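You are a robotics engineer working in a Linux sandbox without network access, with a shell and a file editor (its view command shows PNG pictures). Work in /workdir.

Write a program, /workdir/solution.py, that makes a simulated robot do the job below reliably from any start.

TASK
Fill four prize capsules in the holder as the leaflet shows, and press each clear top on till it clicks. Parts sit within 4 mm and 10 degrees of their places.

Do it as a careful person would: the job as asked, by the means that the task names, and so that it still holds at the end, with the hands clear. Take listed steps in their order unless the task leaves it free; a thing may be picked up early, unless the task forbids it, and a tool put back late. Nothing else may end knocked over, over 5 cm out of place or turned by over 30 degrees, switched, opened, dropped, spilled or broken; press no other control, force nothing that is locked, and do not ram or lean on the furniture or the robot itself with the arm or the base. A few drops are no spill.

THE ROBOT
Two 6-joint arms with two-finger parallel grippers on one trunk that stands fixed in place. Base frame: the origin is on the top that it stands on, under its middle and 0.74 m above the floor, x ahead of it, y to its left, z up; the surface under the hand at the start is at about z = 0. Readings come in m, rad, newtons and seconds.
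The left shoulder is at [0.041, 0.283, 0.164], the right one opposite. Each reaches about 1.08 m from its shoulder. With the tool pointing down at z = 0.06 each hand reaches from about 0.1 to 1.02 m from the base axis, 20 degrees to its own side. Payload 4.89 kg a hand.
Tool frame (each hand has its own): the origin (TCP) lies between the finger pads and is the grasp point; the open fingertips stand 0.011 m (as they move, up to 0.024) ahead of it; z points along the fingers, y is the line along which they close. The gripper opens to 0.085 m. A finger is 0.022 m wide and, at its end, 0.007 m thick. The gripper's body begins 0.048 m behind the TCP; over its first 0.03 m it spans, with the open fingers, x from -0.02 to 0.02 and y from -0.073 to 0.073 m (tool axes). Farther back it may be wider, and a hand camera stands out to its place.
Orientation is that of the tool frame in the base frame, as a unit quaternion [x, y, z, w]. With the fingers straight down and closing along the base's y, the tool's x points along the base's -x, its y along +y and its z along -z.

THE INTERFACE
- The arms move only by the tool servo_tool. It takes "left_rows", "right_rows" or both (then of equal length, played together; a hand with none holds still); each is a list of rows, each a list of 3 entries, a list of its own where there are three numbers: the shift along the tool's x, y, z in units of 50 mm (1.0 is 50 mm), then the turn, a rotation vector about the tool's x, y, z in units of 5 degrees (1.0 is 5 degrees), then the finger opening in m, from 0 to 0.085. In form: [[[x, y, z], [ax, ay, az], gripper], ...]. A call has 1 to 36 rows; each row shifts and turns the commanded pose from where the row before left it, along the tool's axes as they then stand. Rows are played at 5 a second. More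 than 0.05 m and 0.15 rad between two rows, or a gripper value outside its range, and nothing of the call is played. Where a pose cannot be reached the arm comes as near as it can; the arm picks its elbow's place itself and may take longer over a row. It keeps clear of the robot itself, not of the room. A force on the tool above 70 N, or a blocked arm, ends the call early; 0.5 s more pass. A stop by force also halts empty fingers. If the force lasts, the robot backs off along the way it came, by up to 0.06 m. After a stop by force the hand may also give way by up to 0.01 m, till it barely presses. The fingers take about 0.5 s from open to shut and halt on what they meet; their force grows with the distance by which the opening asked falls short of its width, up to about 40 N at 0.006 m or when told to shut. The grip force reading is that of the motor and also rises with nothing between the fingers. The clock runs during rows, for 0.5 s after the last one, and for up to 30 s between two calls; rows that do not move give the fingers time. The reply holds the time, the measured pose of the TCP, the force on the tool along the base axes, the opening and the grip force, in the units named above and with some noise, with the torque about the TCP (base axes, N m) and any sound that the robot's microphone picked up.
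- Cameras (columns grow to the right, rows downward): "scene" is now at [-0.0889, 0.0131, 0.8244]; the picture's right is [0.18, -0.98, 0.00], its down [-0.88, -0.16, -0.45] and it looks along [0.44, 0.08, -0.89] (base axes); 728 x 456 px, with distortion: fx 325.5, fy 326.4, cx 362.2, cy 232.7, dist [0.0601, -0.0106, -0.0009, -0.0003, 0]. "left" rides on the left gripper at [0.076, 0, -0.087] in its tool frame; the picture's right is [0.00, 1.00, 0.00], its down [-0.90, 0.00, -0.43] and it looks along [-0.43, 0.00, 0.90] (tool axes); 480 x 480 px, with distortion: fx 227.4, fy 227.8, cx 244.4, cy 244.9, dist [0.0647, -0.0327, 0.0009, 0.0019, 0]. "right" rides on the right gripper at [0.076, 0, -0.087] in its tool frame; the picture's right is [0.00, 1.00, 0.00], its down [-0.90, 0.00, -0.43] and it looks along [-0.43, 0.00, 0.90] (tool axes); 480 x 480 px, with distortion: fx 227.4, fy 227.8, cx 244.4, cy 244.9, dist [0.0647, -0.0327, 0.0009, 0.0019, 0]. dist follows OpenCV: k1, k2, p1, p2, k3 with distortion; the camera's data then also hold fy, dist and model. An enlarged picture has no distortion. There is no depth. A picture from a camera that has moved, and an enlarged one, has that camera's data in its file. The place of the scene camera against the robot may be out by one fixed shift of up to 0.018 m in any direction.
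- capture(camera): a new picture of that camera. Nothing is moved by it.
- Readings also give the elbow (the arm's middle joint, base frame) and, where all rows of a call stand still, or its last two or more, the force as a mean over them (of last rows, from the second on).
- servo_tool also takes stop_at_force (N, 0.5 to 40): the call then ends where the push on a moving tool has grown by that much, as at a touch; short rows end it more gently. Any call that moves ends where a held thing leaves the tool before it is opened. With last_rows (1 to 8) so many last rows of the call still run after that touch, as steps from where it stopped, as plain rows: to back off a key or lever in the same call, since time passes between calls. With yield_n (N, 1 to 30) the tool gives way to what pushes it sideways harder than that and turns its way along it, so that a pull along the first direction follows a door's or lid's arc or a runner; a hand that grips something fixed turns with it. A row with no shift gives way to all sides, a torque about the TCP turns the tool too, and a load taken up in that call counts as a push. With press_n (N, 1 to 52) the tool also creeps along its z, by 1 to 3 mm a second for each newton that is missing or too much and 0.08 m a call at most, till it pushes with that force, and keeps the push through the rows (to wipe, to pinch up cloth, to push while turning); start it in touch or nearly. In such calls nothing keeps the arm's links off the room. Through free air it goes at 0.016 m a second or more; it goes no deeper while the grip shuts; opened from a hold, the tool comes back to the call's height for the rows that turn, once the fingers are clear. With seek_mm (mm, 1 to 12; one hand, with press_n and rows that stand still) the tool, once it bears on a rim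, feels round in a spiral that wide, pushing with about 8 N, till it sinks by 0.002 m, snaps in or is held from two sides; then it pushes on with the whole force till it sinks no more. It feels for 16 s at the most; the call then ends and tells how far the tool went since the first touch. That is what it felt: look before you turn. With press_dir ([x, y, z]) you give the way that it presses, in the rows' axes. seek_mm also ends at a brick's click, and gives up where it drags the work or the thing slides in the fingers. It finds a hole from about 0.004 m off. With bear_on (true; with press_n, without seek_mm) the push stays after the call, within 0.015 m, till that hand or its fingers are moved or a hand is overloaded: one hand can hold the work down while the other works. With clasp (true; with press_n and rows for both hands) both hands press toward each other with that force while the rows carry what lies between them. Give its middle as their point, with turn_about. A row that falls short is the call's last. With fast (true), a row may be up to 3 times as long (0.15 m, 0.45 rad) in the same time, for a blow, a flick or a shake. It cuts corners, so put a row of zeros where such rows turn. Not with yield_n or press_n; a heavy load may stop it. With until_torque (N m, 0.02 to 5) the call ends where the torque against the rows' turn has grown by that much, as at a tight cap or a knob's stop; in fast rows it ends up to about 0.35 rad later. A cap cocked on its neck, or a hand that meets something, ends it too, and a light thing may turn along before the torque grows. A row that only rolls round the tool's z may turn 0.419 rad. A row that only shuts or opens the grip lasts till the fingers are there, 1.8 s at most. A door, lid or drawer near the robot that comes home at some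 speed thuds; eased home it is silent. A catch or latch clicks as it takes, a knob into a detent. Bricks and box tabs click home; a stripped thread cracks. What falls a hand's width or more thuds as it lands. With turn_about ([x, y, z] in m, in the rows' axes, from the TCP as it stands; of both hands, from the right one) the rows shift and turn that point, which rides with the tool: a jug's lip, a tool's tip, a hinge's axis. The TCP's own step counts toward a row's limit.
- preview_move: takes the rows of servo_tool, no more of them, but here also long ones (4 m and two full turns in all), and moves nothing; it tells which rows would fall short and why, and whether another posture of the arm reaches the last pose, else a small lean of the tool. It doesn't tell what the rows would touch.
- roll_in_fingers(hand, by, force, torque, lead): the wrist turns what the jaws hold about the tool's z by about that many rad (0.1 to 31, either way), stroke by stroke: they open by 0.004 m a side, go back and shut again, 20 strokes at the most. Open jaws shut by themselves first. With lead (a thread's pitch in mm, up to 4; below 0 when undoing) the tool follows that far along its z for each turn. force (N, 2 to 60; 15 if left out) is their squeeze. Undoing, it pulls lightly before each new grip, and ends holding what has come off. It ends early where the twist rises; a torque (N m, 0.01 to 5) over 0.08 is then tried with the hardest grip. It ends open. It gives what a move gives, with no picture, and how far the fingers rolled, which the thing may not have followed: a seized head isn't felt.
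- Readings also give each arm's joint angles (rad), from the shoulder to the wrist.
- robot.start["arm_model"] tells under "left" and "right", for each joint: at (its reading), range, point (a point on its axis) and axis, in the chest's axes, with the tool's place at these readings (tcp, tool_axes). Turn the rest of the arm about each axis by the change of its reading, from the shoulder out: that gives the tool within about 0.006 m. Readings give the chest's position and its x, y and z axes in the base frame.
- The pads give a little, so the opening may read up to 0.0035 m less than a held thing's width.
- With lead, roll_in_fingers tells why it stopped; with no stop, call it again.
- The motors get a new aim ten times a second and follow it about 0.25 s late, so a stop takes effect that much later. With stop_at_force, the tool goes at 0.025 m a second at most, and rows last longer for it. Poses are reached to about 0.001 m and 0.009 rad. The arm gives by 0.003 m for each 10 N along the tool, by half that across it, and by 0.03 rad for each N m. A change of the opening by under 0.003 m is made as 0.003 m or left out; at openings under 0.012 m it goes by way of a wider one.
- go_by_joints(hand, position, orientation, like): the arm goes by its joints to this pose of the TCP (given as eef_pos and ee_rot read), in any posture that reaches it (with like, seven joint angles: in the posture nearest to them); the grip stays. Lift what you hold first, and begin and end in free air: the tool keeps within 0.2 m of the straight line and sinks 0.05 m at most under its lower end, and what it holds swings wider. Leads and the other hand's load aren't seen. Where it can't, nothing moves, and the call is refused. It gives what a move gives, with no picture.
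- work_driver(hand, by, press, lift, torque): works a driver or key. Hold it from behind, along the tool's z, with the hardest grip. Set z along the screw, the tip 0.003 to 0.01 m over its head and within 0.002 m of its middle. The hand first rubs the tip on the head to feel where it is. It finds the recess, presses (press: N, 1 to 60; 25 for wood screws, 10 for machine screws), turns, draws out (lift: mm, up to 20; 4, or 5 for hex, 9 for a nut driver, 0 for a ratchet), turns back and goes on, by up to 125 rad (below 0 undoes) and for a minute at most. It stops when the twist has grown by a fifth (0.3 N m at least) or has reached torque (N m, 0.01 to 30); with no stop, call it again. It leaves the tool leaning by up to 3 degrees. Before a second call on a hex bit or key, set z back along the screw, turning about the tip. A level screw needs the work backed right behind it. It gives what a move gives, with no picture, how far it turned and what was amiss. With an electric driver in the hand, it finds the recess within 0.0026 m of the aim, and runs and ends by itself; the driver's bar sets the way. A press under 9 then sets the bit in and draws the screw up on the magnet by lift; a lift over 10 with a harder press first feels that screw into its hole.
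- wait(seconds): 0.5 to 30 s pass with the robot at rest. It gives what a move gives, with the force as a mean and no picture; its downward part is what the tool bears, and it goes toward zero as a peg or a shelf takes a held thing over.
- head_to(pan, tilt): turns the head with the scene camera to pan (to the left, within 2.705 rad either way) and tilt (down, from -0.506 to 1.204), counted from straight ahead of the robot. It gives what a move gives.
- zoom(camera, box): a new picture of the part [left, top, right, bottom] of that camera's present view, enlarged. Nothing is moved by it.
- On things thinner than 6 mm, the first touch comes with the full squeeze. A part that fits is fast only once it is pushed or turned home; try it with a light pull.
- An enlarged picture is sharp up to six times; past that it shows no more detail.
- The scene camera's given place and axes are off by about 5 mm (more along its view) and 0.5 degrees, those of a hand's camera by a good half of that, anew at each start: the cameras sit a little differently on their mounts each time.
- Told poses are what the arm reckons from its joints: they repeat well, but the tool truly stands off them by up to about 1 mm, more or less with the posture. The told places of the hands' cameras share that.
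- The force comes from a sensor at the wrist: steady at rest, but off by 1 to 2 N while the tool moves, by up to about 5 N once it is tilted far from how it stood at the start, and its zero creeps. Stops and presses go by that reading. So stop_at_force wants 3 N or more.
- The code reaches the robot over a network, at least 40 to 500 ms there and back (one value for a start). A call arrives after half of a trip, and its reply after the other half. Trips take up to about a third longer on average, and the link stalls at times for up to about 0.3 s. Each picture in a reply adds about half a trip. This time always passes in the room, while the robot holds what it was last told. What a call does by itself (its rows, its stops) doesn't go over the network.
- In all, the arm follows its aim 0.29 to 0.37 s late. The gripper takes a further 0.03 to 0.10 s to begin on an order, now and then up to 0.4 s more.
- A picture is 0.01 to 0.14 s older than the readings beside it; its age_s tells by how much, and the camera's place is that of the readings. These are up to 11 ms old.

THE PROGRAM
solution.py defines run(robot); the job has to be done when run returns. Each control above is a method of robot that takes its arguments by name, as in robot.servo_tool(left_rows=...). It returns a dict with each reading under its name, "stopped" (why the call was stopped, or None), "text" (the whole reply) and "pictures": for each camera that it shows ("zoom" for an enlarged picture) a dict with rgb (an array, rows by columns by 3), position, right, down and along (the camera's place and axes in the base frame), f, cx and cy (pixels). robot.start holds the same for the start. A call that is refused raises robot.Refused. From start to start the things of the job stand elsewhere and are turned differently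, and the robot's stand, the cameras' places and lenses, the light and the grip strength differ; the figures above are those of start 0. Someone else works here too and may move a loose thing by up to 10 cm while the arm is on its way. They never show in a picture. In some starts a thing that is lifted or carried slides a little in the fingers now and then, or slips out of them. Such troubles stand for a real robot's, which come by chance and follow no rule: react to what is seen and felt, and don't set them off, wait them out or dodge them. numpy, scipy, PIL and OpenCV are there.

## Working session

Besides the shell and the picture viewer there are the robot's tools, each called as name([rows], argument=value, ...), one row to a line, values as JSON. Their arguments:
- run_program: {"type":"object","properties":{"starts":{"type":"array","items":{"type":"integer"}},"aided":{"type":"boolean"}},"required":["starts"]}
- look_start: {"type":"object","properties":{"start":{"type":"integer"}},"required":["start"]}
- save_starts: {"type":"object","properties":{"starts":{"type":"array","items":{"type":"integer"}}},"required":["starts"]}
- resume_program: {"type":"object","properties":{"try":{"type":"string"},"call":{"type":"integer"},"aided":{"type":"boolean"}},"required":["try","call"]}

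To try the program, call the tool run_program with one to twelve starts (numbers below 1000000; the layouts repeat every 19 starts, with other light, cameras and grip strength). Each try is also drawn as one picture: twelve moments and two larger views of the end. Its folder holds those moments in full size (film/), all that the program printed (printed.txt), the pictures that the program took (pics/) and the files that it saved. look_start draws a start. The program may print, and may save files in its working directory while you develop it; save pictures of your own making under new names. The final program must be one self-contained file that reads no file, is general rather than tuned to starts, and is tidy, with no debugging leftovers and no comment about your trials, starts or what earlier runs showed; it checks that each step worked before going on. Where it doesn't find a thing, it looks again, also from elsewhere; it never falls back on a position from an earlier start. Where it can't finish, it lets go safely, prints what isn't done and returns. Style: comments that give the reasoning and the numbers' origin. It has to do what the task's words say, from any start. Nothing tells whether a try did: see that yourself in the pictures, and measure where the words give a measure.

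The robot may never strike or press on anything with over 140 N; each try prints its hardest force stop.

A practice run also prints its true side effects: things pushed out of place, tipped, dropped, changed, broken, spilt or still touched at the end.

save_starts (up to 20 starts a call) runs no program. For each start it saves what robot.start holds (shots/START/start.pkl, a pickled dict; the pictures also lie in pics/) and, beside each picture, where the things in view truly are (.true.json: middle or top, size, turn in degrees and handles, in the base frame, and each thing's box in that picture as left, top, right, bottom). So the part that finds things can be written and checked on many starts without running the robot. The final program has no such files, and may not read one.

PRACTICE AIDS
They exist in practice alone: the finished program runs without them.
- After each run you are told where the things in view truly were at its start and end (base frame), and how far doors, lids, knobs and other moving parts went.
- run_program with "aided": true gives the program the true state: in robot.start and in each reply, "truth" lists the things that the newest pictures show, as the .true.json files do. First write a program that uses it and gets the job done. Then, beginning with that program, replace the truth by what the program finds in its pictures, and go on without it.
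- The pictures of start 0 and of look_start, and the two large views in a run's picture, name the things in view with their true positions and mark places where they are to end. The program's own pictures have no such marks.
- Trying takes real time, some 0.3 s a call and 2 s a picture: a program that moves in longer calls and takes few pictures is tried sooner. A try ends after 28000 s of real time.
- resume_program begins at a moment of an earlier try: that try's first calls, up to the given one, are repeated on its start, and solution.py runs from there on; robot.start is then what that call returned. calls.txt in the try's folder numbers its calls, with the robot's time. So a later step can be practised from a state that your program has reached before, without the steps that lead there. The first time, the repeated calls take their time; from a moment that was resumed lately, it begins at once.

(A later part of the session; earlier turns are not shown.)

```bash
cd /workdir; cat dev/b2_parts.py
```

```text
# ------------------------------------------------------------------ the parts
# A part's frame lies in its middle, z up.  In its place a prize's x is that of the holder:
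# the heart's cleft, the looped point of star and flower and a three of the die face that way.

Sight = collections.namedtuple('Sight', 'place axes quality')


def slab(outline):
    """A prize as four layers of its outline: 15 mm thick, with bevelled faces."""
    return np.array([scale * outline + height * UP for scale, height in
                     ((0.87, -0.0075), (1.0, -0.0055), (1.0, 0.0055), (0.87, 0.0075))])


def five_fold(*corners):
    """An outline from the corners (degrees, radius) of one of its five points."""
    return np.array([radius * heading(np.radians(72 * k + angle)) for k in range(5) for angle, radius in corners])


def heart_outline():
    """The usual heart curve, 23 mm wide."""
    t = np.arange(24) * np.pi / 12
    ahead = 13 * np.cos(t) - 5 * np.cos(2 * t) - 2 * np.cos(3 * t) - np.cos(4 * t) + 2.5
    return 0.00073 * np.column_stack([ahead, 16 * np.sin(t) ** 3, 0 * t])


def die_pips():
    """Each pip as (normal of its face, outline): five on top, twos and threes round about."""
    pips = [((0, 0, 1), (a, b, 0)) for a, b in ((0, 0), (1, 1), (1, -1), (-1, 1), (-1, -1))]
    pips += [((s, 0, 0), (0, -a, a)) for s in (1, -1) for a in (-1, 0, 1)]
    pips += [((0, s, 0), (a, 0, a)) for s in (1, -1) for a in (-1, 1)]
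    circle = 0.0011 * heading(np.arange(8) * np.pi / 4)
    return [(np.array(normal), 0.009 * np.array(normal) + 0.0045 * np.array(spot)
             + np.roll(circle, np.flatnonzero(normal)[0] + 1, axis=1)) for normal, spot in pips]


def on_edge(outline):
    """The ways in which a slab can stand on the long sides of its outline's hull."""
    hull = outline[cv2.convexHull(outline[:, :2].astype(np.float32), returnPoints=False)[:, 0]]
    sides = np.roll(hull, -1, axis=0) - hull
    longest = sides[np.argsort(-length(sides))[:3]]
    return [np.array([side / length(side), -UP, np.cross(UP, side / length(side))]) for side in longest]


class Model:
    """A kind of part.

    It looks alike after a turn by period, can lie tumbled in those ways, and has that width
    between the fingers at the height of its waist.  Round parts have outlines to fit edges to.
    """

    def __init__(self, points, period, tumbled, width, waist, outlines=()):
        self.points, self.period, self.tumbled = points, period, tumbled
        self.width, self.waist, self.outlines = width, waist, outlines
        self.radius = length(points[..., :2]).max()

    def depth(self, axes):
        """How far it reaches below its middle when turned so."""
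        return -(self.points @ axes[2]).min()


def build_models():
    over = np.diag([1.0, -1.0, -1.0])
    bowl = turned_body((0.014, 0), (0.0195, 0.005), (0.0235, 0.011), (CUP_RADIUS, 0.016),
                       (CUP_RADIUS, 0.02), (0.021, CUP_HEIGHT)) - CUP_HEIGHT / 2 * UP
    lip = turned_body((LIP_INSIDE, CUP_HEIGHT / 2))
    dome = turned_body((TOP_RADIUS, 0), *[(TOP_RADIUS * np.cos(a), 0.007 + 0.02 * np.sin(a))
                                          for a in np.linspace(0, np.pi / 2, 14)]) - TOP_HEIGHT / 2 * UP
    cube = 0.009 * np.array(list(itertools.product((-1, 1), repeat=3)))
    models = dict.fromkeys(RINGS, Model(bowl, 0, [over], 2 * CUP_RADIUS, 0.006, (bowl, lip)))
    models['top'] = Model(dome, 0, [over], 2 * TOP_RADIUS, -0.0095, (dome,))
    models['die'] = Model(cube, np.pi / 2, [turn for turn in Rotation.create_group('O').as_matrix()
                                            if turn[2, 2] < 0.5], 0.018, 0.0)
    models['heart'] = Model(slab(heart_outline()), 2 * np.pi, on_edge(heart_outline()), 0.021, 0.0)
    for name, outline in (('star', five_fold((0, 0.012), (36, 0.0057))),
                          ('flower', five_fold((-12.5, 0.0102), (0, 0.0115), (12.5, 0.0102), (36, 0.0067)))):
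        models[name] = Model(slab(outline), 2 * np.pi / 5, on_edge(outline)[:1], 0.021, 0.0)
    return models


MODELS, PIPS = build_models(), die_pips()


def on_its_side(axes):
    return abs(axes[2, 2]) < 0.5


def yaw_of(axes):
    """The direction of a part's x, or of its z if it lies on its side."""
    x, y, _ = axes[:, 2 if on_its_side(axes) else 0]
    return np.arctan2(y, x)


def tint(image, first, second):
    return np.log((image[..., first] + 0.03) / (image[..., second] + 0.03))


def evidence(image, kind, scale):
    """From 0 to 1: how much each pixel speaks for that kind of part; scale is pixels to the metre."""
    if kind == 'top':
        # The table seen through a top is about 2.5 % richer in green against red.
        # It fills under a third of the picture, so the middle of the rest is the table's own tint.
        soft = blurred(image, max(1.0, 0.0004 * scale))
        green, grey = tint(soft, 1, 0), ramp(saturation(soft), 0.16, 0.1) * ramp(soft.mean(2), 0.1, 0.2)
        return grey * ramp(green - np.percentile(green[grey >= grey.mean()], 40), 0.003, 0.022)
    if kind == 'die':
        # Pips are far darker than the white within 2 mm, whichever way one goes; shadows are not.
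        light, reach = image.min(2), int(0.002 * scale)
        offsets = np.stack(np.mgrid[-reach:reach + 1, -reach:reach + 1], -1)
        lines = [((abs(offsets @ way) < 0.7) & (length(offsets) <= reach)).astype(np.uint8) for way in WAYS[:30:3]]
        white = np.min([cv2.morphologyEx(light, cv2.MORPH_CLOSE, line) for line in lines], 0)
        return ramp(light / (white + 0.01), 0.75, 0.45) * ramp(white, 0.06, 0.12)
    return likeness(image, kind)


def painted(view, kind, place, axes, shrink, walls):
    """How surely the part (of the die: its pips) would show in each pixel of the shrunk picture.

    That is 1 for what faces up, and the value of walls for the rest.
    """
    mask = np.zeros([int(side * shrink) for side in view.rgb.shape[:2]], np.float32)

    def corners(points):
        return (((view.pixels(place + points @ axes.T) + 0.5) * shrink - 0.5) * 16).round().astype(np.int32)
    if kind == 'die':
        toward = (view.place - place) @ axes
        for normal, outline in PIPS:
            if normal @ toward > 0.009 + 0.12 * length(toward):
                cv2.fillPoly(mask, [corners(outline)], 1.0 if normal @ axes[2] > 0.6 else walls, shift=4)
    elif kind in PRIZES:
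        layers = MODELS[kind].points
        following = np.roll(layers, -1, axis=1)
        facets = np.stack([layers[:-1], following[:-1], following[1:], layers[1:]], 2).reshape(-1, 4, 3)
        normals = np.cross(facets[:, 2] - facets[:, 0], facets[:, 3] - facets[:, 1])
        rises = np.r_[-axes[2, 2], axes[2, 2], normals @ axes[2] / length(normals)]
        polygons = [*corners(layers[[0, -1]]), *corners(facets)]
        for index in np.argsort(rises):
            cv2.fillPoly(mask, [polygons[index]], np.interp(rises[index], (0.3, 0.8), (walls, 1.0)), shift=4)
    else:
        cv2.fillConvexPoly(mask, cv2.convexHull(corners(MODELS[kind].points[::3])), 1.0, shift=4)
    return mask


class Matcher:
    """Lays a part's silhouette over the evidence for it in an enlargement.

    Evidence within the silhouette votes for a pose, and evidence that is lacking there against it.
    In or over a cup a prize's walls take on the cup's colour, so their lack counts for little.
    """

    SHRINK = 0.5

    def __init__(self, view, kind, near, by_cup):
        self.view, self.kind, self.near, self.walls = view, kind, near, 0.15 if by_cup else 1.0
        self.image = cv2.resize(view.image(), None, fx=self.SHRINK, fy=self.SHRINK, interpolation=cv2.INTER_AREA)
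        self.scale = view.scale(near) * self.SHRINK
        self.shown = evidence(self.image, kind, self.scale).astype(np.float32)

    def disc(self, radius):
        return cv2.getStructuringElement(cv2.MORPH_ELLIPSE, (2 * int(radius * self.scale) + 1,) * 2)

    def grain(self):
        """The direction of the streaks and creases on a prize.  If it stands on edge, they run from face to face."""
        within = cv2.erode(cv2.dilate(self.shown, self.disc(0.002)), self.disc(0.0035))
        down, right = np.gradient(blurred(np.sqrt(self.image.mean(2)), 1.5))
        angle = np.angle(-(within * (right + 1j * down) ** 2).sum()) / 2
        way = self.view.on_level(self.view.pixels(self.near) + heading(angle)[:2], self.near[2]) - self.near
        return np.arctan2(way[1], way[0])

    def mask(self, place, axes):
        return painted(self.view, self.kind, place, axes, self.SHRINK, self.walls)

    def votes(self, place, axes):
        mask = self.mask(place, axes)
        return float(((mask + (mask > 0)) * self.shown).sum() - mask.sum())

    def rated(self, place, axes):
        """A sight whose quality is the overlap over the union, within 4 mm of the silhouette."""
        mask = self.mask(place, axes)
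        around = cv2.dilate(mask, self.disc(0.007 if self.kind == 'die' else 0.004)) > 0
        union = self.shown[around].sum() + (mask * (1 - self.shown)).sum()
        return Sight(place, axes, self.shown[mask > 0].sum() / (union + 1))

    def slid(self, axes, floor):
        """The best place on that floor for the part turned so, as (votes, place, axes)."""
        place = np.r_[self.near[:2], floor + MODELS[self.kind].depth(axes)]
        mask = self.mask(place, axes)
        left, top, width, height = cv2.boundingRect((mask > 0).astype(np.uint8))
        if not width:
            return -np.inf, place, axes
        mask = mask[top:top + height, left:left + width]
        _, votes, _, corner = cv2.minMaxLoc(cv2.matchTemplate(self.shown, mask + (mask > 0), cv2.TM_CCORR))
        pixel = self.view.pixels(place) + (np.array(corner) - [left, top]) / self.SHRINK
        return votes - mask.sum(), self.view.on_level(pixel, place[2]), axes

    def refined(self, place, axes, shifts, spins, doubt=0.0):
        """Betters the pose along those shifts and turns, as (votes, place, axes).

        Each of them must win that many votes to be made in full.
        """
        def moved(steps):
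            return (place + steps[:len(shifts)] @ shifts,
                    cv2.Rodrigues(steps[len(shifts):] @ spins)[0] @ axes)
        count = len(shifts) + len(spins)
        best = minimize(lambda steps: doubt * abs(steps).sum() - self.votes(*moved(steps)), np.zeros(count),
                        method='Nelder-Mead', options=dict(
                            initial_simplex=np.vstack([np.zeros(count), np.eye(count)]) - 0.25,
                            xatol=0.05, fatol=2.0, maxfev=60 * count))
        return (-best.fun, *moved(best.x))

    def lying(self, rests, floor):
        """The best pose on that floor among those ways of lying, at any yaw."""
        found = []
        for rest in rests:
            edgewise = self.kind != 'die' and on_its_side(rest)
            yaws = np.arange(0, 2 * np.pi if edgewise else MODELS[self.kind].period + 1e-6, 0.13)
            if edgewise and self.walls < 1:     # without its walls, the silhouette is nearly square
                yaws = self.grain() - yaw_of(rest) + np.array([0, np.pi])
            found.append(max((self.slid(about_z(yaw) @ rest, floor) for yaw in yaws), key=lambda entry: entry[0]))
        found.sort(key=lambda entry: -entry[0])
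        found = [self.refined(place, axes, 0.001 * np.eye(3)[:2], 0.08 * UP[None]) for _, place, axes in found[:4]]
        return self.rated(*max(found, key=lambda entry: entry[0])[1:])


def fit_round(view, kind, place, axes, shifts, spins):
    """Betters a cup's or top's pose by its edges; shifts and spins say how far it may be off."""
    def moved(values):
        return place + values[:len(shifts)] @ shifts, cv2.Rodrigues(values[len(shifts):] @ spins)[0] @ axes

    def project(values, points):
        new_place, new_axes = moved(values)
        return view.pixels(new_place + points @ new_axes.T)
    image = np.sqrt(blurred(view.image(), 1.2))     # the root evens out light and shade
    # A top's very edge shines, so the light drops just outside.  A cup is dark inside its lip.
    edges = [(image.mean(2), -1)] if kind == 'top' else [(image, 0), (image.mean(2), 1)]
    outlines = [(*edge, points, project) for edge, points in zip(edges, MODELS[kind].outlines)]
    count = len(shifts) + len(spins)
    # A wide search can catch at the wrong one of several rims, and a narrow one can miss them all.
    values, share = max((fit_outlines(outlines, np.zeros(count), np.ones(count), (60, 30, 15, 8, 4, 3)[first:])
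                         for first in (3, 1, 0)), key=lambda fit: fit[1])
    return Sight(*moved(values), share)


def loop_side(view, kind, sight):
    """The turn from the sight's x to the point that bears the gold loop, or None if it is hidden."""
    image = view.image()
    hue = cv2.cvtColor(image, cv2.COLOR_RGB2HSV)[..., 0]
    gold = (ramp(hue, 34, 39) * ramp(hue, 80, 70) * ramp(saturation(image), 0.15, 0.3)).astype(np.float32)
    turns = np.arange(5) * 2 * np.pi / 5
    # The loop stands out by about 1.4 mm at half height.
    spots = np.array(list(itertools.product(MODELS[kind].radius + np.array([0.0003, 0.0007, 0.0011]),
                                            (-0.0005, 0, 0.0005), (-0.002, 0, 0.002))))
    points = np.array([sight.place + spots @ (sight.axes @ about_z(turn)).T for turn in turns])
    seen = sampled(gold, view.pixels(points)).mean(1)
    return turns[seen.argmax()] if seen.max() > 0.08 + 2 * np.sort(seen)[-2] else None


def eye_side_up(view, sight):
    """The flower's sight, turned over if need be so that its one white middle is on the z side."""
    toward = np.sign((view.place - sight.place) @ sight.axes[:, 2])
    points = sight.place + turned_body((0.0015, 0.008 * toward)) @ sight.axes.T
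    white = np.median(saturation(sampled(view.image(), view.pixels(points)[None]))) < 0.3
    return sight if white == (toward > 0) else sight._replace(axes=sight.axes * [1, -1, -1])


def inside_lip(view, cup):
    """The colours just inside the lip of the cup at that place."""
    points = cup + turned_body((0.016, CUP_HEIGHT / 2), (0.018, CUP_HEIGHT / 2))
    return sampled(view.image(), view.pixels(points)[None])


def veiled(view, cup):
    """Whether a top lies on that cup: its sheen greys the deep colour inside the lip."""
    return np.median(saturation(inside_lip(view, cup))) < 0.5


def unveiled(view, cup):
    """The view without that sheen, which is nearly all that the cup shows of its weakest colour."""
    sheen = 0.9 * np.percentile(inside_lip(view, cup).min(2), 20)
    rgb = (view.rgb - sheen * view.hand.grey / 0.7).clip(0) / (1 - sheen / 0.9)
    return View(dict(view.picture, rgb=rgb), view.hand)


def measure(view, kind, near, floor, looks=None):
    """The pose of a part that lies on that floor somewhere in an enlargement.

    It is guessed both upright and tumbled; looks collects these guesses from view to view.
    """
    matcher, model = Matcher(view, kind, near, floor > PLATE_TOP), MODELS[kind]
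    upright = matcher.lying([about_z(k * np.pi / 2) for k in range(4 if kind == 'die' else 1)], floor)
    sights = [upright, matcher.lying(model.tumbled, floor)]
    doubts = [0.0, 0.03]        # parts mostly lie upright, so a tumbled pose has to fit clearly better
    if kind not in PRIZES:
        fits = [fit_round(view, kind, sight.place, sight.axes, 0.003 * np.eye(3)[:2], NONE) for sight in sights]
        # An empty ring fills two thirds of its cup's silhouette; the power keeps it from passing for the cup.
        power = 3 if kind in RINGS and floor > 0 else 1
        sights = [fit._replace(quality=(fit.quality + sight.quality ** power) / 2) for fit, sight in zip(fits, sights)]
        if looks is not None:
            # A bowl and a dome look much alike, but the wrong guess lies elsewhere from each side.
            looks.append([sight.place for sight in sights])
            doubts += 0.4 * ramp(length(np.array(looks) - looks[-1]).max(0), 0.002, 0.008)
    sight = sights[int(sights[1].quality - doubts[1] > sights[0].quality - doubts[0])]
    return eye_side_up(view, sight) if kind == 'flower' else sight


def measure_held(view, kind, place, axes, tool):
    """The pose of a held part that was expected there.  The pads let it slide and swing between them."""
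    slides = tool.T[[0, 2]]
    if kind in PRIZES:
        matcher = Matcher(view, kind, place, True)
        fit = matcher.refined(place, axes, 0.002 * tool.T, 0.12 * tool.T[1:], 0.04 * matcher.mask(place, axes).sum())
        return matcher.rated(*fit[1:])
    # Edges catch from about 3 mm off, so the fit also starts from round about; to count, that must do clearly better.
    near, *others = [fit_round(view, kind, start, axes, np.vstack([0.003 * slides, 0.001 * tool.T[1]]),
                               0.1 * tool.T[1:2]) for start in [place, *(place + 0.004 * WAYS[::10] @ slides)]]
    best = max(others, key=lambda sight: sight.quality)
    return best if best.quality > near.quality + 0.1 else near
```

```bash
cd /workdir; cat dev/c_move.py
```

```text
# ------------------------------------------------------------------ the arms and their room
# A pose is [x, y, z, yaw, pitch]: the TCP, the turn of the hand about the vertical (not
# wrapped, so that it tells how far the wrist is wound) and its lean about the closing line.

ARM_BASE = np.array([0.06, 0.42, 0.164])    # the left shoulder's hub, from arm_model
CAMERA_PLACE = np.array([0.076, 0.0, -0.087])
CAMERA_AXES = np.array([[0.0, -0.902, -0.4315], [1.0, 0.0, 0.0], [0.0, -0.4315, 0.902]])


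def tool_axes(poses):
    """The tool's x, y and z as columns, for one pose or many."""
    yaw, pitch = poses[..., 3], poses[..., 4, None]
    ahead = heading(yaw)
    return np.stack([np.sin(pitch) * UP - np.cos(pitch) * ahead, heading(yaw + np.pi / 2),
                     -np.cos(pitch) * UP - np.sin(pitch) * ahead], -1)


def pose_with(local, point, yaw, pitch=0.0):
    """The pose that puts a point of the tool frame on a point of the room."""
    pose = np.array([0.0, 0.0, 0.0, yaw, pitch])
    pose[:3] = point - tool_axes(pose) @ local
    return pose


def backed(pose, distance):
    """The pose drawn back along the fingers."""
    return np.concatenate([pose[..., :3] - distance * tool_axes(pose)[..., 2], pose[..., 3:]], -1)


def raised(pose, height):
    return pose + [0.0, 0.0, height, 0.0, 0.0]


def fingertip(gap):
    """How far the fingertips stand ahead of the TCP: they swing on links of 57 mm."""
    return np.sqrt(0.057 ** 2 - (gap / 2 - 0.0052) ** 2) - 0.0321


def arm_links(side, poses):
    """The links as capsules (end, end, radius), and the room in rad to the joints' limits.

    Lengths and limits are those of arm_model, in the elbow-up posture that the arms keep.
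    The right arm is worked out as the left one's mirror image.
    """
    poses = poses * [1, side, 1, side, 1]
    tcp, axes = poses[:, :3], tool_axes(poses)
    fingers = axes[:, :, 2]
    wrist = tcp - 0.242 * fingers - ARM_BASE
    radius = length(wrist[:, :2])
    swing = np.arctan2(wrist[:, 1], wrist[:, 0]) + np.arcsin(np.minimum(1, 0.134 / radius))
    out, across = heading(swing), heading(swing + np.pi / 2)
    hinge = np.cross(fingers, across)
    hinge /= length(hinge)[:, None]
    target = wrist - 0.1 * hinge
    reach, rise = (target * out).sum(1), target[:, 2]
    bend = np.arccos(np.clip((reach ** 2 + rise ** 2 - 0.425 ** 2 - 0.392 ** 2)
                             / (2 * 0.425 * 0.392), -1, 1))
    lift = np.arctan2(reach, rise) - np.arctan2(0.392 * np.sin(bend), 0.425 + 0.392 * np.cos(bend))
    nod = lift + bend + np.pi / 2 - np.arctan2((hinge * out).sum(1), hinge[:, 2])
    roll = np.arctan2(-(axes[:, :, 1] * hinge).sum(1), -(axes[:, :, 0] * hinge).sum(1))
    roll = poses[:, 3] - swing + wrapped(roll - poses[:, 3] + swing)
    slack = np.min([2.862 - bend, bend - 0.3, lift + 1.65, 4.76 - nod, 3.054 - abs(roll),
                    2.0 - abs(swing), 10 * (radius - 0.145)], 0)
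    hub = ARM_BASE + 0 * out
    elbow = hub + 0.425 * (np.sin(lift)[:, None] * out + np.cos(lift)[:, None] * UP)
    knee = hub + target
    links = {'base': (hub * [1, 1, 0], hub + 0.02 * UP, 0.06),
             'shoulder': (hub - 0.038 * across, hub - 0.158 * across, 0.06),
             'upper arm': (hub - 0.138 * across, elbow - 0.138 * across, 0.05),
             'elbow': (elbow - 0.027 * across, elbow - 0.147 * across, 0.055),
             'forearm': (elbow - 0.007 * across, knee + 0.127 * across, 0.038),
             'wrist 1': (knee + 0.147 * across, knee + 0.007 * across, 0.04),
             'wrist 2': (knee - 0.01 * hinge, knee + 0.11 * hinge, 0.04),
             'wrist 3': (hub + wrist - 0.02 * fingers, tcp - 0.11 * fingers, 0.04)}
    mirror = np.array([1, side, 1])
    return {name: (a * mirror, b * mirror, r) for name, (a, b, r) in links.items()}, slack


def hand_balls(gap):
    """The hand as balls [x, y, z, radius] of the tool frame: (fingers, all the rest)."""
    tip = fingertip(gap)
    fingers, body = [], [[0.08, 0, -0.097, 0.024], [0.055, 0, -0.115, 0.012],
                         [-0.04, 0, -0.095, 0.02], [0, 0, -0.11, 0.04]]
    for s in (-1, 1):
        # A finger is 22 mm wide, 7 mm thick at its end and 13 mm from 6 mm up.
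        fingers += [[x, s * (gap / 2 + y), tip - back, 0.004] for x in (-0.008, 0, 0.008)
                    for y, back in ((0.004, 0.004), (0.010, 0.010), (0.010, 0.020), (0.010, 0.030))]
        body += [[0, s * (gap / 2 + 0.019), tip - 0.048, 0.016], [0, s * (gap / 4 + 0.04), -0.05, 0.016],
                 [0, s * 0.056, -0.075, 0.016], [0, s * 0.022, -0.07, 0.026]]
    return np.array(fingers), np.array(body)


def load_balls(thing):
    """A held thing as a wreath of balls that are as thick as it is."""
    half = thing.model.depth(np.eye(3))
    middles = thing.place + (thing.model.radius + 0.002 - half) * heading(np.arange(8) * np.pi / 4) @ thing.axes.T
    return np.column_stack([middles, np.full(8, half)])


def to_capsule(points, a, b, radius):
    a, along = np.atleast_2d(a)[:, None], np.atleast_2d(b - a)[:, None]
    share = np.clip(((points - a) * along).sum(-1) / (along * along).sum(-1), 0, 1)
    return length(points - a - share[..., None] * along) - radius


def to_box(points, middle, half):
    beyond = abs(points - middle) - half
    return length(np.maximum(beyond, 0)) + np.minimum(beyond.max(-1), 0)


def to_post(points, place, radius, top):
    aside, above = length(points[..., :2] - place[:2]) - radius, points[..., 2] - top
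    return np.where((aside > 0) & (above > 0), np.hypot(aside, above), np.maximum(aside, above))


def to_pole(points):
    """The leaning pole of the camera mast between the arms."""
    return to_capsule(points, 0.1 * UP, np.array([-0.14, 0, 0.75]), 0.02)


def to_mast(points):
    return np.min([to_pole(points), to_post(points, np.zeros(2), 0.05, 0.042),
                   to_box(points, [-0.0175, 0, 0.0965], [0.0925, 0.027, 0.0085])], 0)


def between(start, end, step, turn):
    """Poses on the straight way, the end included, at most that step and turn apart."""
    count = np.ceil(max(length(end[:3] - start[:3]) / step, abs(end[3:] - start[3:]).sum() / turn, 1))
    return np.linspace(start, end, int(count) + 1)[1:]


class Hand:
    """One arm with its gripper and camera."""

    def __init__(self, robot, name, table):
        self.robot, self.name, self.table = robot, name, table
        self.side = 1 if name == 'left' else -1
        # Out to the side, so that even this arm's shoulder is turned out of the other's way.
        self.parking = np.array([0.3, self.side * 0.6, 0.33, 0.0, 0.0])
        self.mount = np.zeros(6)    # how the camera truly sits against its told place
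        self.grey = None            # the table's colour in this camera
        self.holder = None          # [x, y, yaw] as this arm finds it; the arms differ by 1 mm
        self.load = None            # the thing that is held
        self.failed = []            # poses that did not work, and are not tried again
        self.pose = np.zeros(5)
        self.aim = np.eye(3)        # the commanded tool axes
        self.take(robot.start)
        self.opening = min(self.gap, 0.085)

    def take(self, reply):
        """Notes the readings, and counts further rows from where the tool really is."""
        def read(key):
            return reply[f'{self.name}_{key}']
        self.place = np.array(read('eef_pos'))
        self.axes = Rotation.from_quat(read('ee_rot')).as_matrix()
        self.gap, self.squeeze = read('finger_gap'), read('grip_force')
        self.table.clicks += any('snap' in line or 'click' in line
                                 for line in reply['text'].splitlines() if line.startswith('heard'))
        self.pose = np.r_[self.place, self.pose[3:]]
        # Turns are reached to 0.009 rad; beyond that the arm has fallen short of its aim.
        if Rotation.from_matrix(self.aim.T @ self.axes).magnitude() > 0.015:
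            joints = read('joint angles')
            wound = self.side * (joints[6] - joints[0])
            yaw = np.arctan2(-self.axes[0, 1], self.axes[1, 1])
            self.pose[3:] = wound + wrapped(yaw - wound), np.arctan2(self.axes[2, 0], -self.axes[2, 2])
            self.aim = self.axes

    def holds(self):
        """Whether the fingers are pressing on something that keeps them apart."""
        return self.gap > self.opening + 0.001 and self.squeeze > 5

    def at(self, pose):
        return length((self.pose - pose) / [0.005, 0.005, 0.005, 0.03, 0.03]) < 1

    def rows(self, poses, step, turn):
        """Rows that lead straight through the poses, each with the pose that it makes for."""
        rows, place, axes = [], self.place, self.aim
        for start, end in zip([self.pose, *poses], poses):
            for pose in between(start, end, step, turn):
                spin = Rotation.from_matrix(axes.T @ tool_axes(pose)).as_rotvec()
                parts = 1 + int(length(spin) / (turn + 0.015))
                rows += [([((pose[:3] - place) @ axes * (part == 0) / 0.05).tolist(),
                           (np.degrees(spin) / parts / 5).tolist(), self.opening], pose) for part in range(parts)]
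                place, axes = pose[:3], tool_axes(pose)
        return rows

    def play(self, *poses, gap=None, step=0.04, still=2, **options):
        """Goes straight through the poses and settles.  Returns why it stopped early, or None."""
        self.opening = float(self.opening if gap is None else np.clip(gap, 0.0, 0.085))
        rows = self.rows(poses, step, 0.13) + [([[0, 0, 0], [0, 0, 0], self.opening], None)] * still
        for first in range(0, len(rows), 36):
            batch = rows[first:first + 36]
            reply = self.robot.servo_tool(**{f'{self.name}_rows': [row for row, _ in batch]}, **options)
            for pose in [pose for _, pose in batch if pose is not None][-1:]:
                self.pose, self.aim = pose, tool_axes(pose)
            self.take(reply)
            if reply['stopped']:
                break
        return reply['stopped']

    def set_gap(self, gap):
        self.play(gap=gap, still=4)

    def room(self, poses, gap, ignore=None):
        """For each pose, the room that is left beyond the safety margins; below 0 it is blocked."""
        poses = np.atleast_2d(poses)
        links, slack = arm_links(self.side, poses)
        fingers, body = hand_balls(gap)
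        balls = np.vstack([body, fingers] + ([] if self.load is None else [load_balls(self.load)]))
        hand = poses[:, None, :3] + np.einsum('nij,kj->nki', tool_axes(poses), balls[:, :3])
        hand_radius = balls[:, 3]
        arm = np.concatenate([np.linspace(*links[name][:2], 5, axis=1)
                              for name in ('wrist 1', 'wrist 2', 'wrist 3', 'forearm')], 1)
        both = np.concatenate([hand, arm], 1)
        radius = np.r_[hand_radius, np.full(arm.shape[1], 0.04)]
        spans = [self.table.to_fixtures(both) - radius - 0.006,
                 self.table.to_things(hand, ignore) - hand_radius - 0.0015,
                 hand[:, :len(body), 2] - body[:, 3] - 0.008,
                 arm[..., 2] - 0.04 - 0.065,        # over all that can stand on the holder
                 to_mast(both) - radius - 0.012]
        # The controller keeps about 0.04 from the robot's own links, and the fingers 0.03 from the arm's foot.
        spans += [to_pole(both) - radius - 0.04, to_capsule(hand, *links['forearm']) - hand_radius - 0.04]
        spans += [to_pole(np.linspace(*links[name][:2], 6, axis=1)) - links[name][2] - 0.04
                  for name in ('upper arm', 'elbow')]
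        margin = np.repeat([0.04, 0.03, 0.04], [len(body), len(balls) - len(body), arm.shape[1]])
        spans += [(to_capsule(both, *links[name]) - radius - margin)[:, :-5]
                  for name in ('base', 'shoulder', 'upper arm')]
        other = self.table.hands[self.side > 0]
        spans += [to_capsule(both, *link) - radius - 0.045
                  for link in arm_links(other.side, other.parking[None])[0].values()]
        return np.min([span.min(1) for span in spans] + [0.1 * (slack - 0.08)], 0)

    def choice(self, poses, gap, ignore=None):
        """A cost for each pose: small if it is roomy and untried, and endless if it is blocked."""
        room = self.room(poses, gap, ignore)
        cost = np.where(room < 0, np.inf, 2 * ramp(room, 0.006, 0.0))
        for pose in self.failed:
            cost += 10 * (length((poses - pose) / [0.03, 0.03, 0.07, 0.3, 0.2]) < 1)
        return cost

    def clear(self, way, gap):
        """Whether the straight legs of a way are free; leaving a tight spot is allowed."""
        for start, end in zip([self.pose, *way], way):
            room = self.room(np.vstack([start, between(start, end, 0.008, 0.1)]), gap)
            if room.min() < min(0.0, room[0] - 0.001) or (end is not way[-1] and room[-1] < -0.002):
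                return False
        return True

    def ways_to(self, goal):
        """Ways to the goal, the best first: straight, over a lift, or by way of open spots."""
        start = self.pose
        if self.load is not None:
            for route in self.table.routes(start[:2], goal[:2]):
                shares = np.cumsum(length(np.diff(route, axis=0)) + 1e-6)
                way = [np.r_[spot, start[2:] + (goal[2:] - start[2:]) * share / shares[-1]]
                       for spot, share in zip(route[1:], shares)]
                yield way
                yield [raised(pose, 0.022) for pose in [start] + way] + [goal]
        yield [goal]
        for height in (0.085, 0.12, 0.17):
            yield [raised(pose, max(0.0, height - pose[2])) for pose in (start, goal)] + [goal]
        for height, x, y in itertools.product((0.13, 0.25), (0.28, 0.36, 0.2), (0.12, 0.25, 0.0, 0.38)):
            spot = np.array([x, self.side * y, height])
            yield [np.r_[spot, (start[3:] + goal[3:]) / 2], goal]
            for back in (0.0, 0.04):
                yield [backed(start, back), np.r_[spot, start[3:]], np.r_[spot, start[3], 0.0],
                       np.r_[spot, goal[3], 0.0], np.r_[spot, goal[3:]], backed(goal, back), goal]

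    def travel(self, goal, gap=None):
        """Goes to a pose in free air by a way that the controller accepts; gently with a load."""
        widest = max(self.gap, gap or 0.0)
        free = (way for way in self.ways_to(goal) if self.clear(way, widest))
        for way in itertools.islice(free, 8):
            rows = [row for row, _ in self.rows(way, 0.3, 0.6)]
            if 'fall short' not in self.robot.preview_move(**{f'{self.name}_rows': rows})['text']:
                stopped = self.play(*way, gap=gap, step=0.04 if self.load is None else 0.025)
                if not stopped and not self.at(goal):
                    stopped = self.play(goal, still=4)      # after a long way the arm may lag
                if self.load is not None and not self.holds():
                    raise Trouble('the part slipped out of the fingers')
                if not stopped and self.at(goal):
                    return
                break
        self.failed.append(goal)
        raise Trouble(f'the {self.name} hand cannot get to {np.round(goal, 2)}')

    def land(self, goal):
        """Goes straight to the goal, feeling for obstacles.  Returns how far short it ended.

        The arm ignores steps under about 1 mm, so the last 6 mm are one fresh step,
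        counted from the measured pose; that lands within about 0.5 mm.
        """
        back = self.place - goal[:3]
        short = np.r_[goal[:3] + 0.006 * back / length(back), goal[3:]]
        for _ in range(3):
            if self.play(short, step=0.004, stop_at_force=5) or self.play(goal, step=0.002, stop_at_force=5):
                break
            if length(self.place[:2] - goal[:2]) < 0.0008:
                break
        return length(self.place - goal[:3])

    def withdraw(self, distance):
        self.play(backed(self.pose, distance), step=0.015)

    def park(self):
        if length(self.place - self.parking[:3]) > 0.02:
            self.travel(self.parking)

    def look(self, point=None, radius=None):
        """A picture: the whole view, or an enlargement of that radius round a point."""
        if point is None:
            return View(self.robot.capture(camera=self.name)['pictures'][self.name], self)
        lens = dict(self.robot.start['pictures'][self.name], position=self.place + self.axes @ CAMERA_PLACE)
        lens.update(zip(('right', 'down', 'along'), (self.axes @ CAMERA_AXES).T))
        whole = View(lens, self)
        pixels = whole.pixels(point + radius * np.vstack([whole.axes.T[:2], -whole.axes.T[:2]]))
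        # A box of a sixth of the picture gives all the sharpness there is.
        size = np.array(whole.rgb.shape[1::-1])
        half = np.clip(np.ptp(pixels, axis=0).max() / 2, size.min() / 12, size.min() / 2)
        middle = np.clip(pixels.mean(0), half, size - half)
        box = np.r_[middle - half, middle + half].round().astype(int).tolist()
        return View(self.robot.zoom(camera=self.name, box=box)['pictures']['zoom'], self)
```

```bash
cd /workdir; cat dev/d_survey.py; ls runs | tail -20; cat tmp/s1.py
```

```text
# ------------------------------------------------------------------ the survey

CELL = 0.0015
GRID = np.stack(np.meshgrid(np.arange(-0.12, 0.62, CELL), np.arange(-0.62, 0.62, CELL), 0.0,
                            indexing='ij'), -1)[:, :, 0]
FINGER_ROW = 275        # the open fingers fill a hand camera's picture below this row


def whiteness(image):
    """Paper is warmer in colour than the grey table, though not always brighter."""
    return (ramp(tint(image, 0, 2), 0.01, 0.06) * ramp(saturation(image), 0.3, 0.2)
            * ramp(image.mean(2), 0.2, 0.35))


def paleness(image):
    """The die is brighter than the 45 mm of table round it, or warmer, and mostly both."""
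    around = cv2.medianBlur((image * 160).clip(0, 255).astype(np.uint8), 31) / 160
    ratio = (image + 0.03) / (around + 0.03)
    return (ramp(np.log(ratio.mean(2)) / 0.15 + np.log(ratio[..., 0] / ratio[..., 2]) / 0.08, 0.2, 1.0)
            * ramp(saturation(image), 0.25, 0.15) * ramp(saturation(around), 0.25, 0.15))


def glassiness(image):
    """About 1 higher on a clear top than on the table round it."""
    return (tint(image, 1, 0).clip(-0.02, 0.04) / 0.022 * ramp(saturation(image), 0.16, 0.1)
            * ramp(image.mean(2), 0.15, 0.3))


def ring_mean(values, inner, outer):
    reach = int(outer / CELL) + 1
    radius = CELL * np.hypot(*np.mgrid[-reach:reach + 1, -reach:reach + 1])
    ring = ((radius >= inner) & (radius < outer)).astype(np.float32)
    return cv2.filter2D(values.astype(np.float32), -1, ring / ring.sum())


def peaks(score, least):
    """The best places of a map, as (score, point)."""
    cells = np.argwhere((score > least) & (score == cv2.dilate(score, np.ones((25, 25)))))
    return sorted(((score[i, j], GRID[i, j]) for i, j in cells), key=lambda peak: -peak[0])[:8]


class Chart:
    """Whole pictures laid flat at half the height of the parts, and merged."""

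    LEVEL = GRID + 0.011 * UP

    def __init__(self, views, table):
        self.images, self.weights = [], []
        for view in views:
            pixels = view.pixels(self.LEVEL)
            rays = np.linspace(self.LEVEL[::4, ::4], view.place, 24)[:-3]
            hidden = table.to_screens(rays.reshape(1, -1, 3), view).reshape(rays.shape[:-1]).min(0) < 0.005
            seen = (view.inside(pixels) & (pixels[..., 1] < FINGER_ROW)
                    & (cv2.resize(hidden.astype(np.uint8), GRID.shape[1::-1]) == 0))
            self.images.append(sampled(view.image(), pixels))
            # Steep views count most, since they smear a part's height least over the table.
            self.weights.append(seen * (view.place[2] / length(GRID - view.place)) ** 4)
        self.known = ramp(sum(self.weights), 0.03, 0.1)

    def merged(self, feature, *arguments):
        total = sum(feature(image, *arguments) * weight for image, weight in zip(self.images, self.weights))
        return self.known * total / (sum(self.weights) + 1e-6)

    def spots(self, kind):
        """How much each cell looks like the middle of such a part: a full disc with nothing round it."""
        if kind == 'die':       # what is hidden may be white too, as the leaflet is
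            values = self.merged(paleness)
            return ring_mean(values, 0, 0.009) - ring_mean(values + 1 - self.known, 0.016, 0.022)
        values = self.merged(glassiness) if kind == 'top' else self.merged(likeness, kind)
        if kind in PRIZES:
            return ring_mean(values, 0, 0.009) - ring_mean(values, 0.016, 0.022)
        core, band = ring_mean(values, 0, 0.013), ring_mean(values, 0.013, 0.024)
        return band + np.minimum(core - band, 0.05) - ring_mean(values, 0.031, 0.038)

    def holder(self):
        """The four rings that best keep the holder's pattern, as [x, y, yaw], or None."""
        found = []
        for colour in RINGS:
            values = self.merged(likeness, colour)
            score = ring_mean(values, 0.018, 0.027) - 0.6 * (ring_mean(values, 0, 0.012)
                                                             + ring_mean(values, 0.033, 0.037))
            found.append([complex(*point[:2]) for _, point in peaks(score, 0.3)])
        pattern = np.array([complex(*place) for place in RINGS.values()])
        best, least = None, 0.008
        for rings in map(np.array, itertools.product(*found)):
            middle = rings.mean()
            yaw = np.angle(((rings - middle) * pattern.conj()).sum())
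            miss = abs(rings - middle - pattern * np.exp(1j * yaw)).max()
            if miss < least:
                best, least = np.array([middle.real, middle.imag, yaw]), miss
        return best

    def leaflet(self, holder):
        """The middle of the leaflet's foot, as [x, y, yaw], or None: paper beyond it, table before."""
        paper = (2 * self.merged(whiteness) - self.known) * (off_plate(holder, GRID) > 0.008)
        steps = CELL * np.stack(np.mgrid[-45:46, -165:166, 0:1], -1)[:, :, 0]
        found = []
        for yaw in np.arange(-0.25, 0.25, 0.01):
            beyond, aside, _ = np.moveaxis(steps @ about_z(yaw), -1, 0)
            sheet = (beyond > 0) & (beyond < 0.015) & (abs(aside) < LEAFLET_HALF)
            pattern = 2.0 * sheet - ((abs(beyond) < 0.015) & (abs(aside) < LEAFLET_HALF + 0.025))
            score = cv2.filter2D(paper, -1, pattern / abs(pattern).sum()) * (GRID[..., 0] > holder[0])
            found.append((score.max(), *GRID[np.unravel_index(score.argmax(), score.shape)][:2], yaw))
        score, x, y, yaw = max(found)
        # The chart lies 11 mm above the foot, which draws it some 5 mm toward the cameras.
        return np.array([x + 0.005, y, yaw]) if score > 0.35 else None


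def off_plate(holder, points):
    """The level distance from the holder's plate; below 0 over it."""
    return to_box((points[..., :2] - holder[:2]) @ about_z(holder[2])[:2, :2], 0.0, PLATE_HALF)


class Thing:
    """A part as last seen: in the base frame, or in the tool's frame while it is held."""

    def __init__(self, kind, place, score):
        self.kind, self.model, self.place, self.score = kind, MODELS[kind], place, score
        self.axes = np.eye(3)
        self.keyed = kind == 'heart'    # whether it is known which side is its front, or of a round part its top
        self.looks = []

    def period(self):
        """The turn after which it cannot be told from what it was."""
        return 2 * np.pi if self.keyed else self.model.period

    def post(self):
        """The upright cylinder that it takes up, as (place, radius, top)."""
        return self.place, self.model.radius + 0.001, self.place[2] + self.model.depth(-self.axes)


class Table:
    """What is known of the table and of what stands on it."""

    def __init__(self, robot):
        self.holder = self.leaflet = None
        self.loose = []
        self.built = {}     # for each ring with a cup, the height of what stands on it
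        self.placed = {}    # the parts that are in their places, by (kind, colour of the ring)
        self.clicks = 0         # how many have been heard
        self.hands = [Hand(robot, name, self) for name in ('left', 'right')]

    def enter(self, entry, thing):
        self.loose.remove(thing)
        self.placed[entry] = thing

    def to_fixtures(self, points):
        """The distance to what bounds the work place.

        The leaflet leans back from its foot, and its prop reaches nearly to the wall.  Low
        things of other jobs stand along that wall, and from 0.55 m to either side.
        """
        if self.leaflet is None:
            return np.ones(points.shape[:-1])
        shifted = points - [*self.leaflet[:2], 0.0]
        local = shifted @ about_z(self.leaflet[2])
        face = np.array([-LEAFLET_HEIGHT, 0.0, LEAFLET_BACK]) / np.hypot(LEAFLET_HEIGHT, LEAFLET_BACK)
        leaflet = np.max([local @ face, abs(local[..., 1]) - LEAFLET_HALF, local[..., 2] - LEAFLET_HEIGHT], 0)
        return np.min([leaflet, LEAFLET_BACK - shifted[..., 0],
                       np.maximum(0.09 - shifted[..., 0], points[..., 2] - 0.07),
                       np.maximum(0.53 - abs(points[..., 1] - self.holder[1]), points[..., 2] - 0.13)], 0)

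    def posts(self, ignore=None):
        return ([thing.post() for thing in self.loose if thing is not ignore]
                + [(ring_middle(self.holder, colour), TOP_RADIUS, top) for colour, top in self.built.items()])

    def to_things(self, points, ignore=None):
        if self.holder is None:
            return points[..., 2] - 0.06
        rings = [(ring_middle(self.holder, colour), RING_OUTSIDE, RING_TOP) for colour in RINGS]
        return np.min([np.maximum(off_plate(self.holder, points), points[..., 2] - PLATE_TOP)]
                      + [to_post(points, *post) for post in rings + self.posts(ignore)], 0)

    def ring_at(self, place):
        """The colour of the ring that this place is over, or None."""
        return next((colour for colour in RINGS
                     if length((place - ring_middle(self.holder, colour))[:2]) < 0.014), None)

    def floor_under(self, kind, place):
        if self.ring_at(place) in self.built:
            return TOP_SEAT if kind == 'top' else PLATE_TOP + CUP_FLOOR
        return PLATE_TOP if off_plate(self.holder, place) < 0 else 0.0

    def routes(self, start, goal):
        """Level routes for a load, the best first.  It is not carried over other things needlessly."""
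        spots = [on_holder(self.holder, np.array([x, y, 0.0]))[:2]
                 for x, y in itertools.product((-0.125, 0, 0.125), repeat=2) if x or y]
        spots += [(start + goal) / 2 + 0.08 * way for way in WAYS[::15]]
        posts = self.posts()

        def cost(route):
            points = np.linspace(route[:-1], route[1:], 25)
            risk = 1 + 6 * ramp(off_plate(self.holder, points), 0.03, 0.0)
            for place, radius, _ in posts:
                risk += 6 * ramp(length(points - place[:2]) - radius, 0.035, 0.015)
            return length(np.diff(route, axis=0)) @ risk.mean(0) + 0.02 * len(route)
        return sorted((np.array([start, *via, goal]) for count in range(3)
                       for via in itertools.permutations(spots, count)), key=cost)[:30]

    def to_screens(self, points, view):
        """The distance to what can hide the table in that view: mast, leaflet and the arms."""
        spans = [to_mast(points), self.to_fixtures(points)]
        for hand in self.hands:
            links, _ = arm_links(hand.side, (view.pose if hand is view.hand else hand.parking)[None])
            spans += [to_capsule(points, *links[name]) - 0.005 for name in ('base', 'shoulder', 'upper arm')]
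        return np.min(spans, 0)

    def note(self, views):
        """Replaces the loose things in the area that these pictures show by those seen now.

        What has been seen on the holder from close by is kept, as it may not show from afar.
        """
        chart = Chart(views, self)
        shown = ring_mean(chart.known, 0, 0.02)
        self.loose = [thing for thing in self.loose
                      if shown.flat[length(GRID[..., :2] - thing.place[:2]).argmin()] < 0.9
                      or (thing.score == 1 and off_plate(self.holder, thing.place) < 0)]
        found = []
        for kind, model in MODELS.items():
            if kind != 'top' and (kind, PRIZES.get(kind, kind)) in self.placed:
                continue
            for score, point in peaks(chart.spots(kind), 0.4):
                # The holder's own colours look somewhat like parts, and so does the back of the mast.
                if off_plate(self.holder, point) < 0:
                    score *= score - 0.15 if kind not in ('die', 'top') else 0.0
                score *= ramp(self.to_fixtures(point), 0.0, 0.012) * (0.55 if point[0] < -0.04 else 1.0)
                height = self.floor_under(kind, point) + model.depth(np.eye(3))
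                found.append(Thing(kind, point + height * UP, score))
        for thing in sorted(found, key=lambda thing: -thing.score):
            if thing.score > 0.3 and all(length(thing.place[:2] - other.place[:2]) > other.post()[1]
                                         for other in self.loose):
                self.loose.append(thing)
048_start105
048_start106
048_start107
048_start108
048_start109
048_start110
049_start103
050_start104
050_start111
050_start112
050_start113
050_start114
050_start115
050_start116
050_start117
050_start118
050_start120
051_start113
052_start116
053_start116
# summary of a batch: troubles, first look after each drop, end truth
import sys,glob,re
for run in sorted(glob.glob(f'/workdir/runs/{sys.argv[1]}_*'),key=lambda r:int(r.split('start')[1])):
    L=open(run+'/log.txt').read().splitlines()
    out=[];last=None;short=None
    for i,l in enumerate(L):
        m=re.match(r'\[(\d+) \d+s\] pick (\w+)',l)
        if m: last=m.group(2); seen=0
        m=re.match(r'.* put short (\S+)',l)
        if m: short=m.group(1)
        m=re.match(r'\[(\d+) \d+s\]  lie (heart|star|flower|die) . \[.*?, .*?, (.*?)\] q (\S+) .*tilt (\S+)',l)
        if m and float(m.group(3))>0.017 and m.group(2)==last:
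            if not seen: out.append([m.group(2)[0]+m.group(1),'s'+str(short),'q'+m.group(4)[1:],'' if m.group(5)=='0/0' else m.group(5),0])
            seen=1
        if 'nudge' in l and out: out[-1][-1]+=1
    print('==',run.split('/')[-1],next(l for l in L[::-1] if l.endswith('] end')),' | '.join(' '.join(map(str,o)) for o in out))
    for i,l in enumerate(L):
        if not l.startswith('[') and not l.startswith('All') or 'VERDICT' in l or 'CHAOS' in l or 'limit' in l and 'servo' in l:
            n=next((x.split()[0][1:] for x in L[i::-1] if x.startswith('[')),'')
            print('  ',n,l[:150])
```

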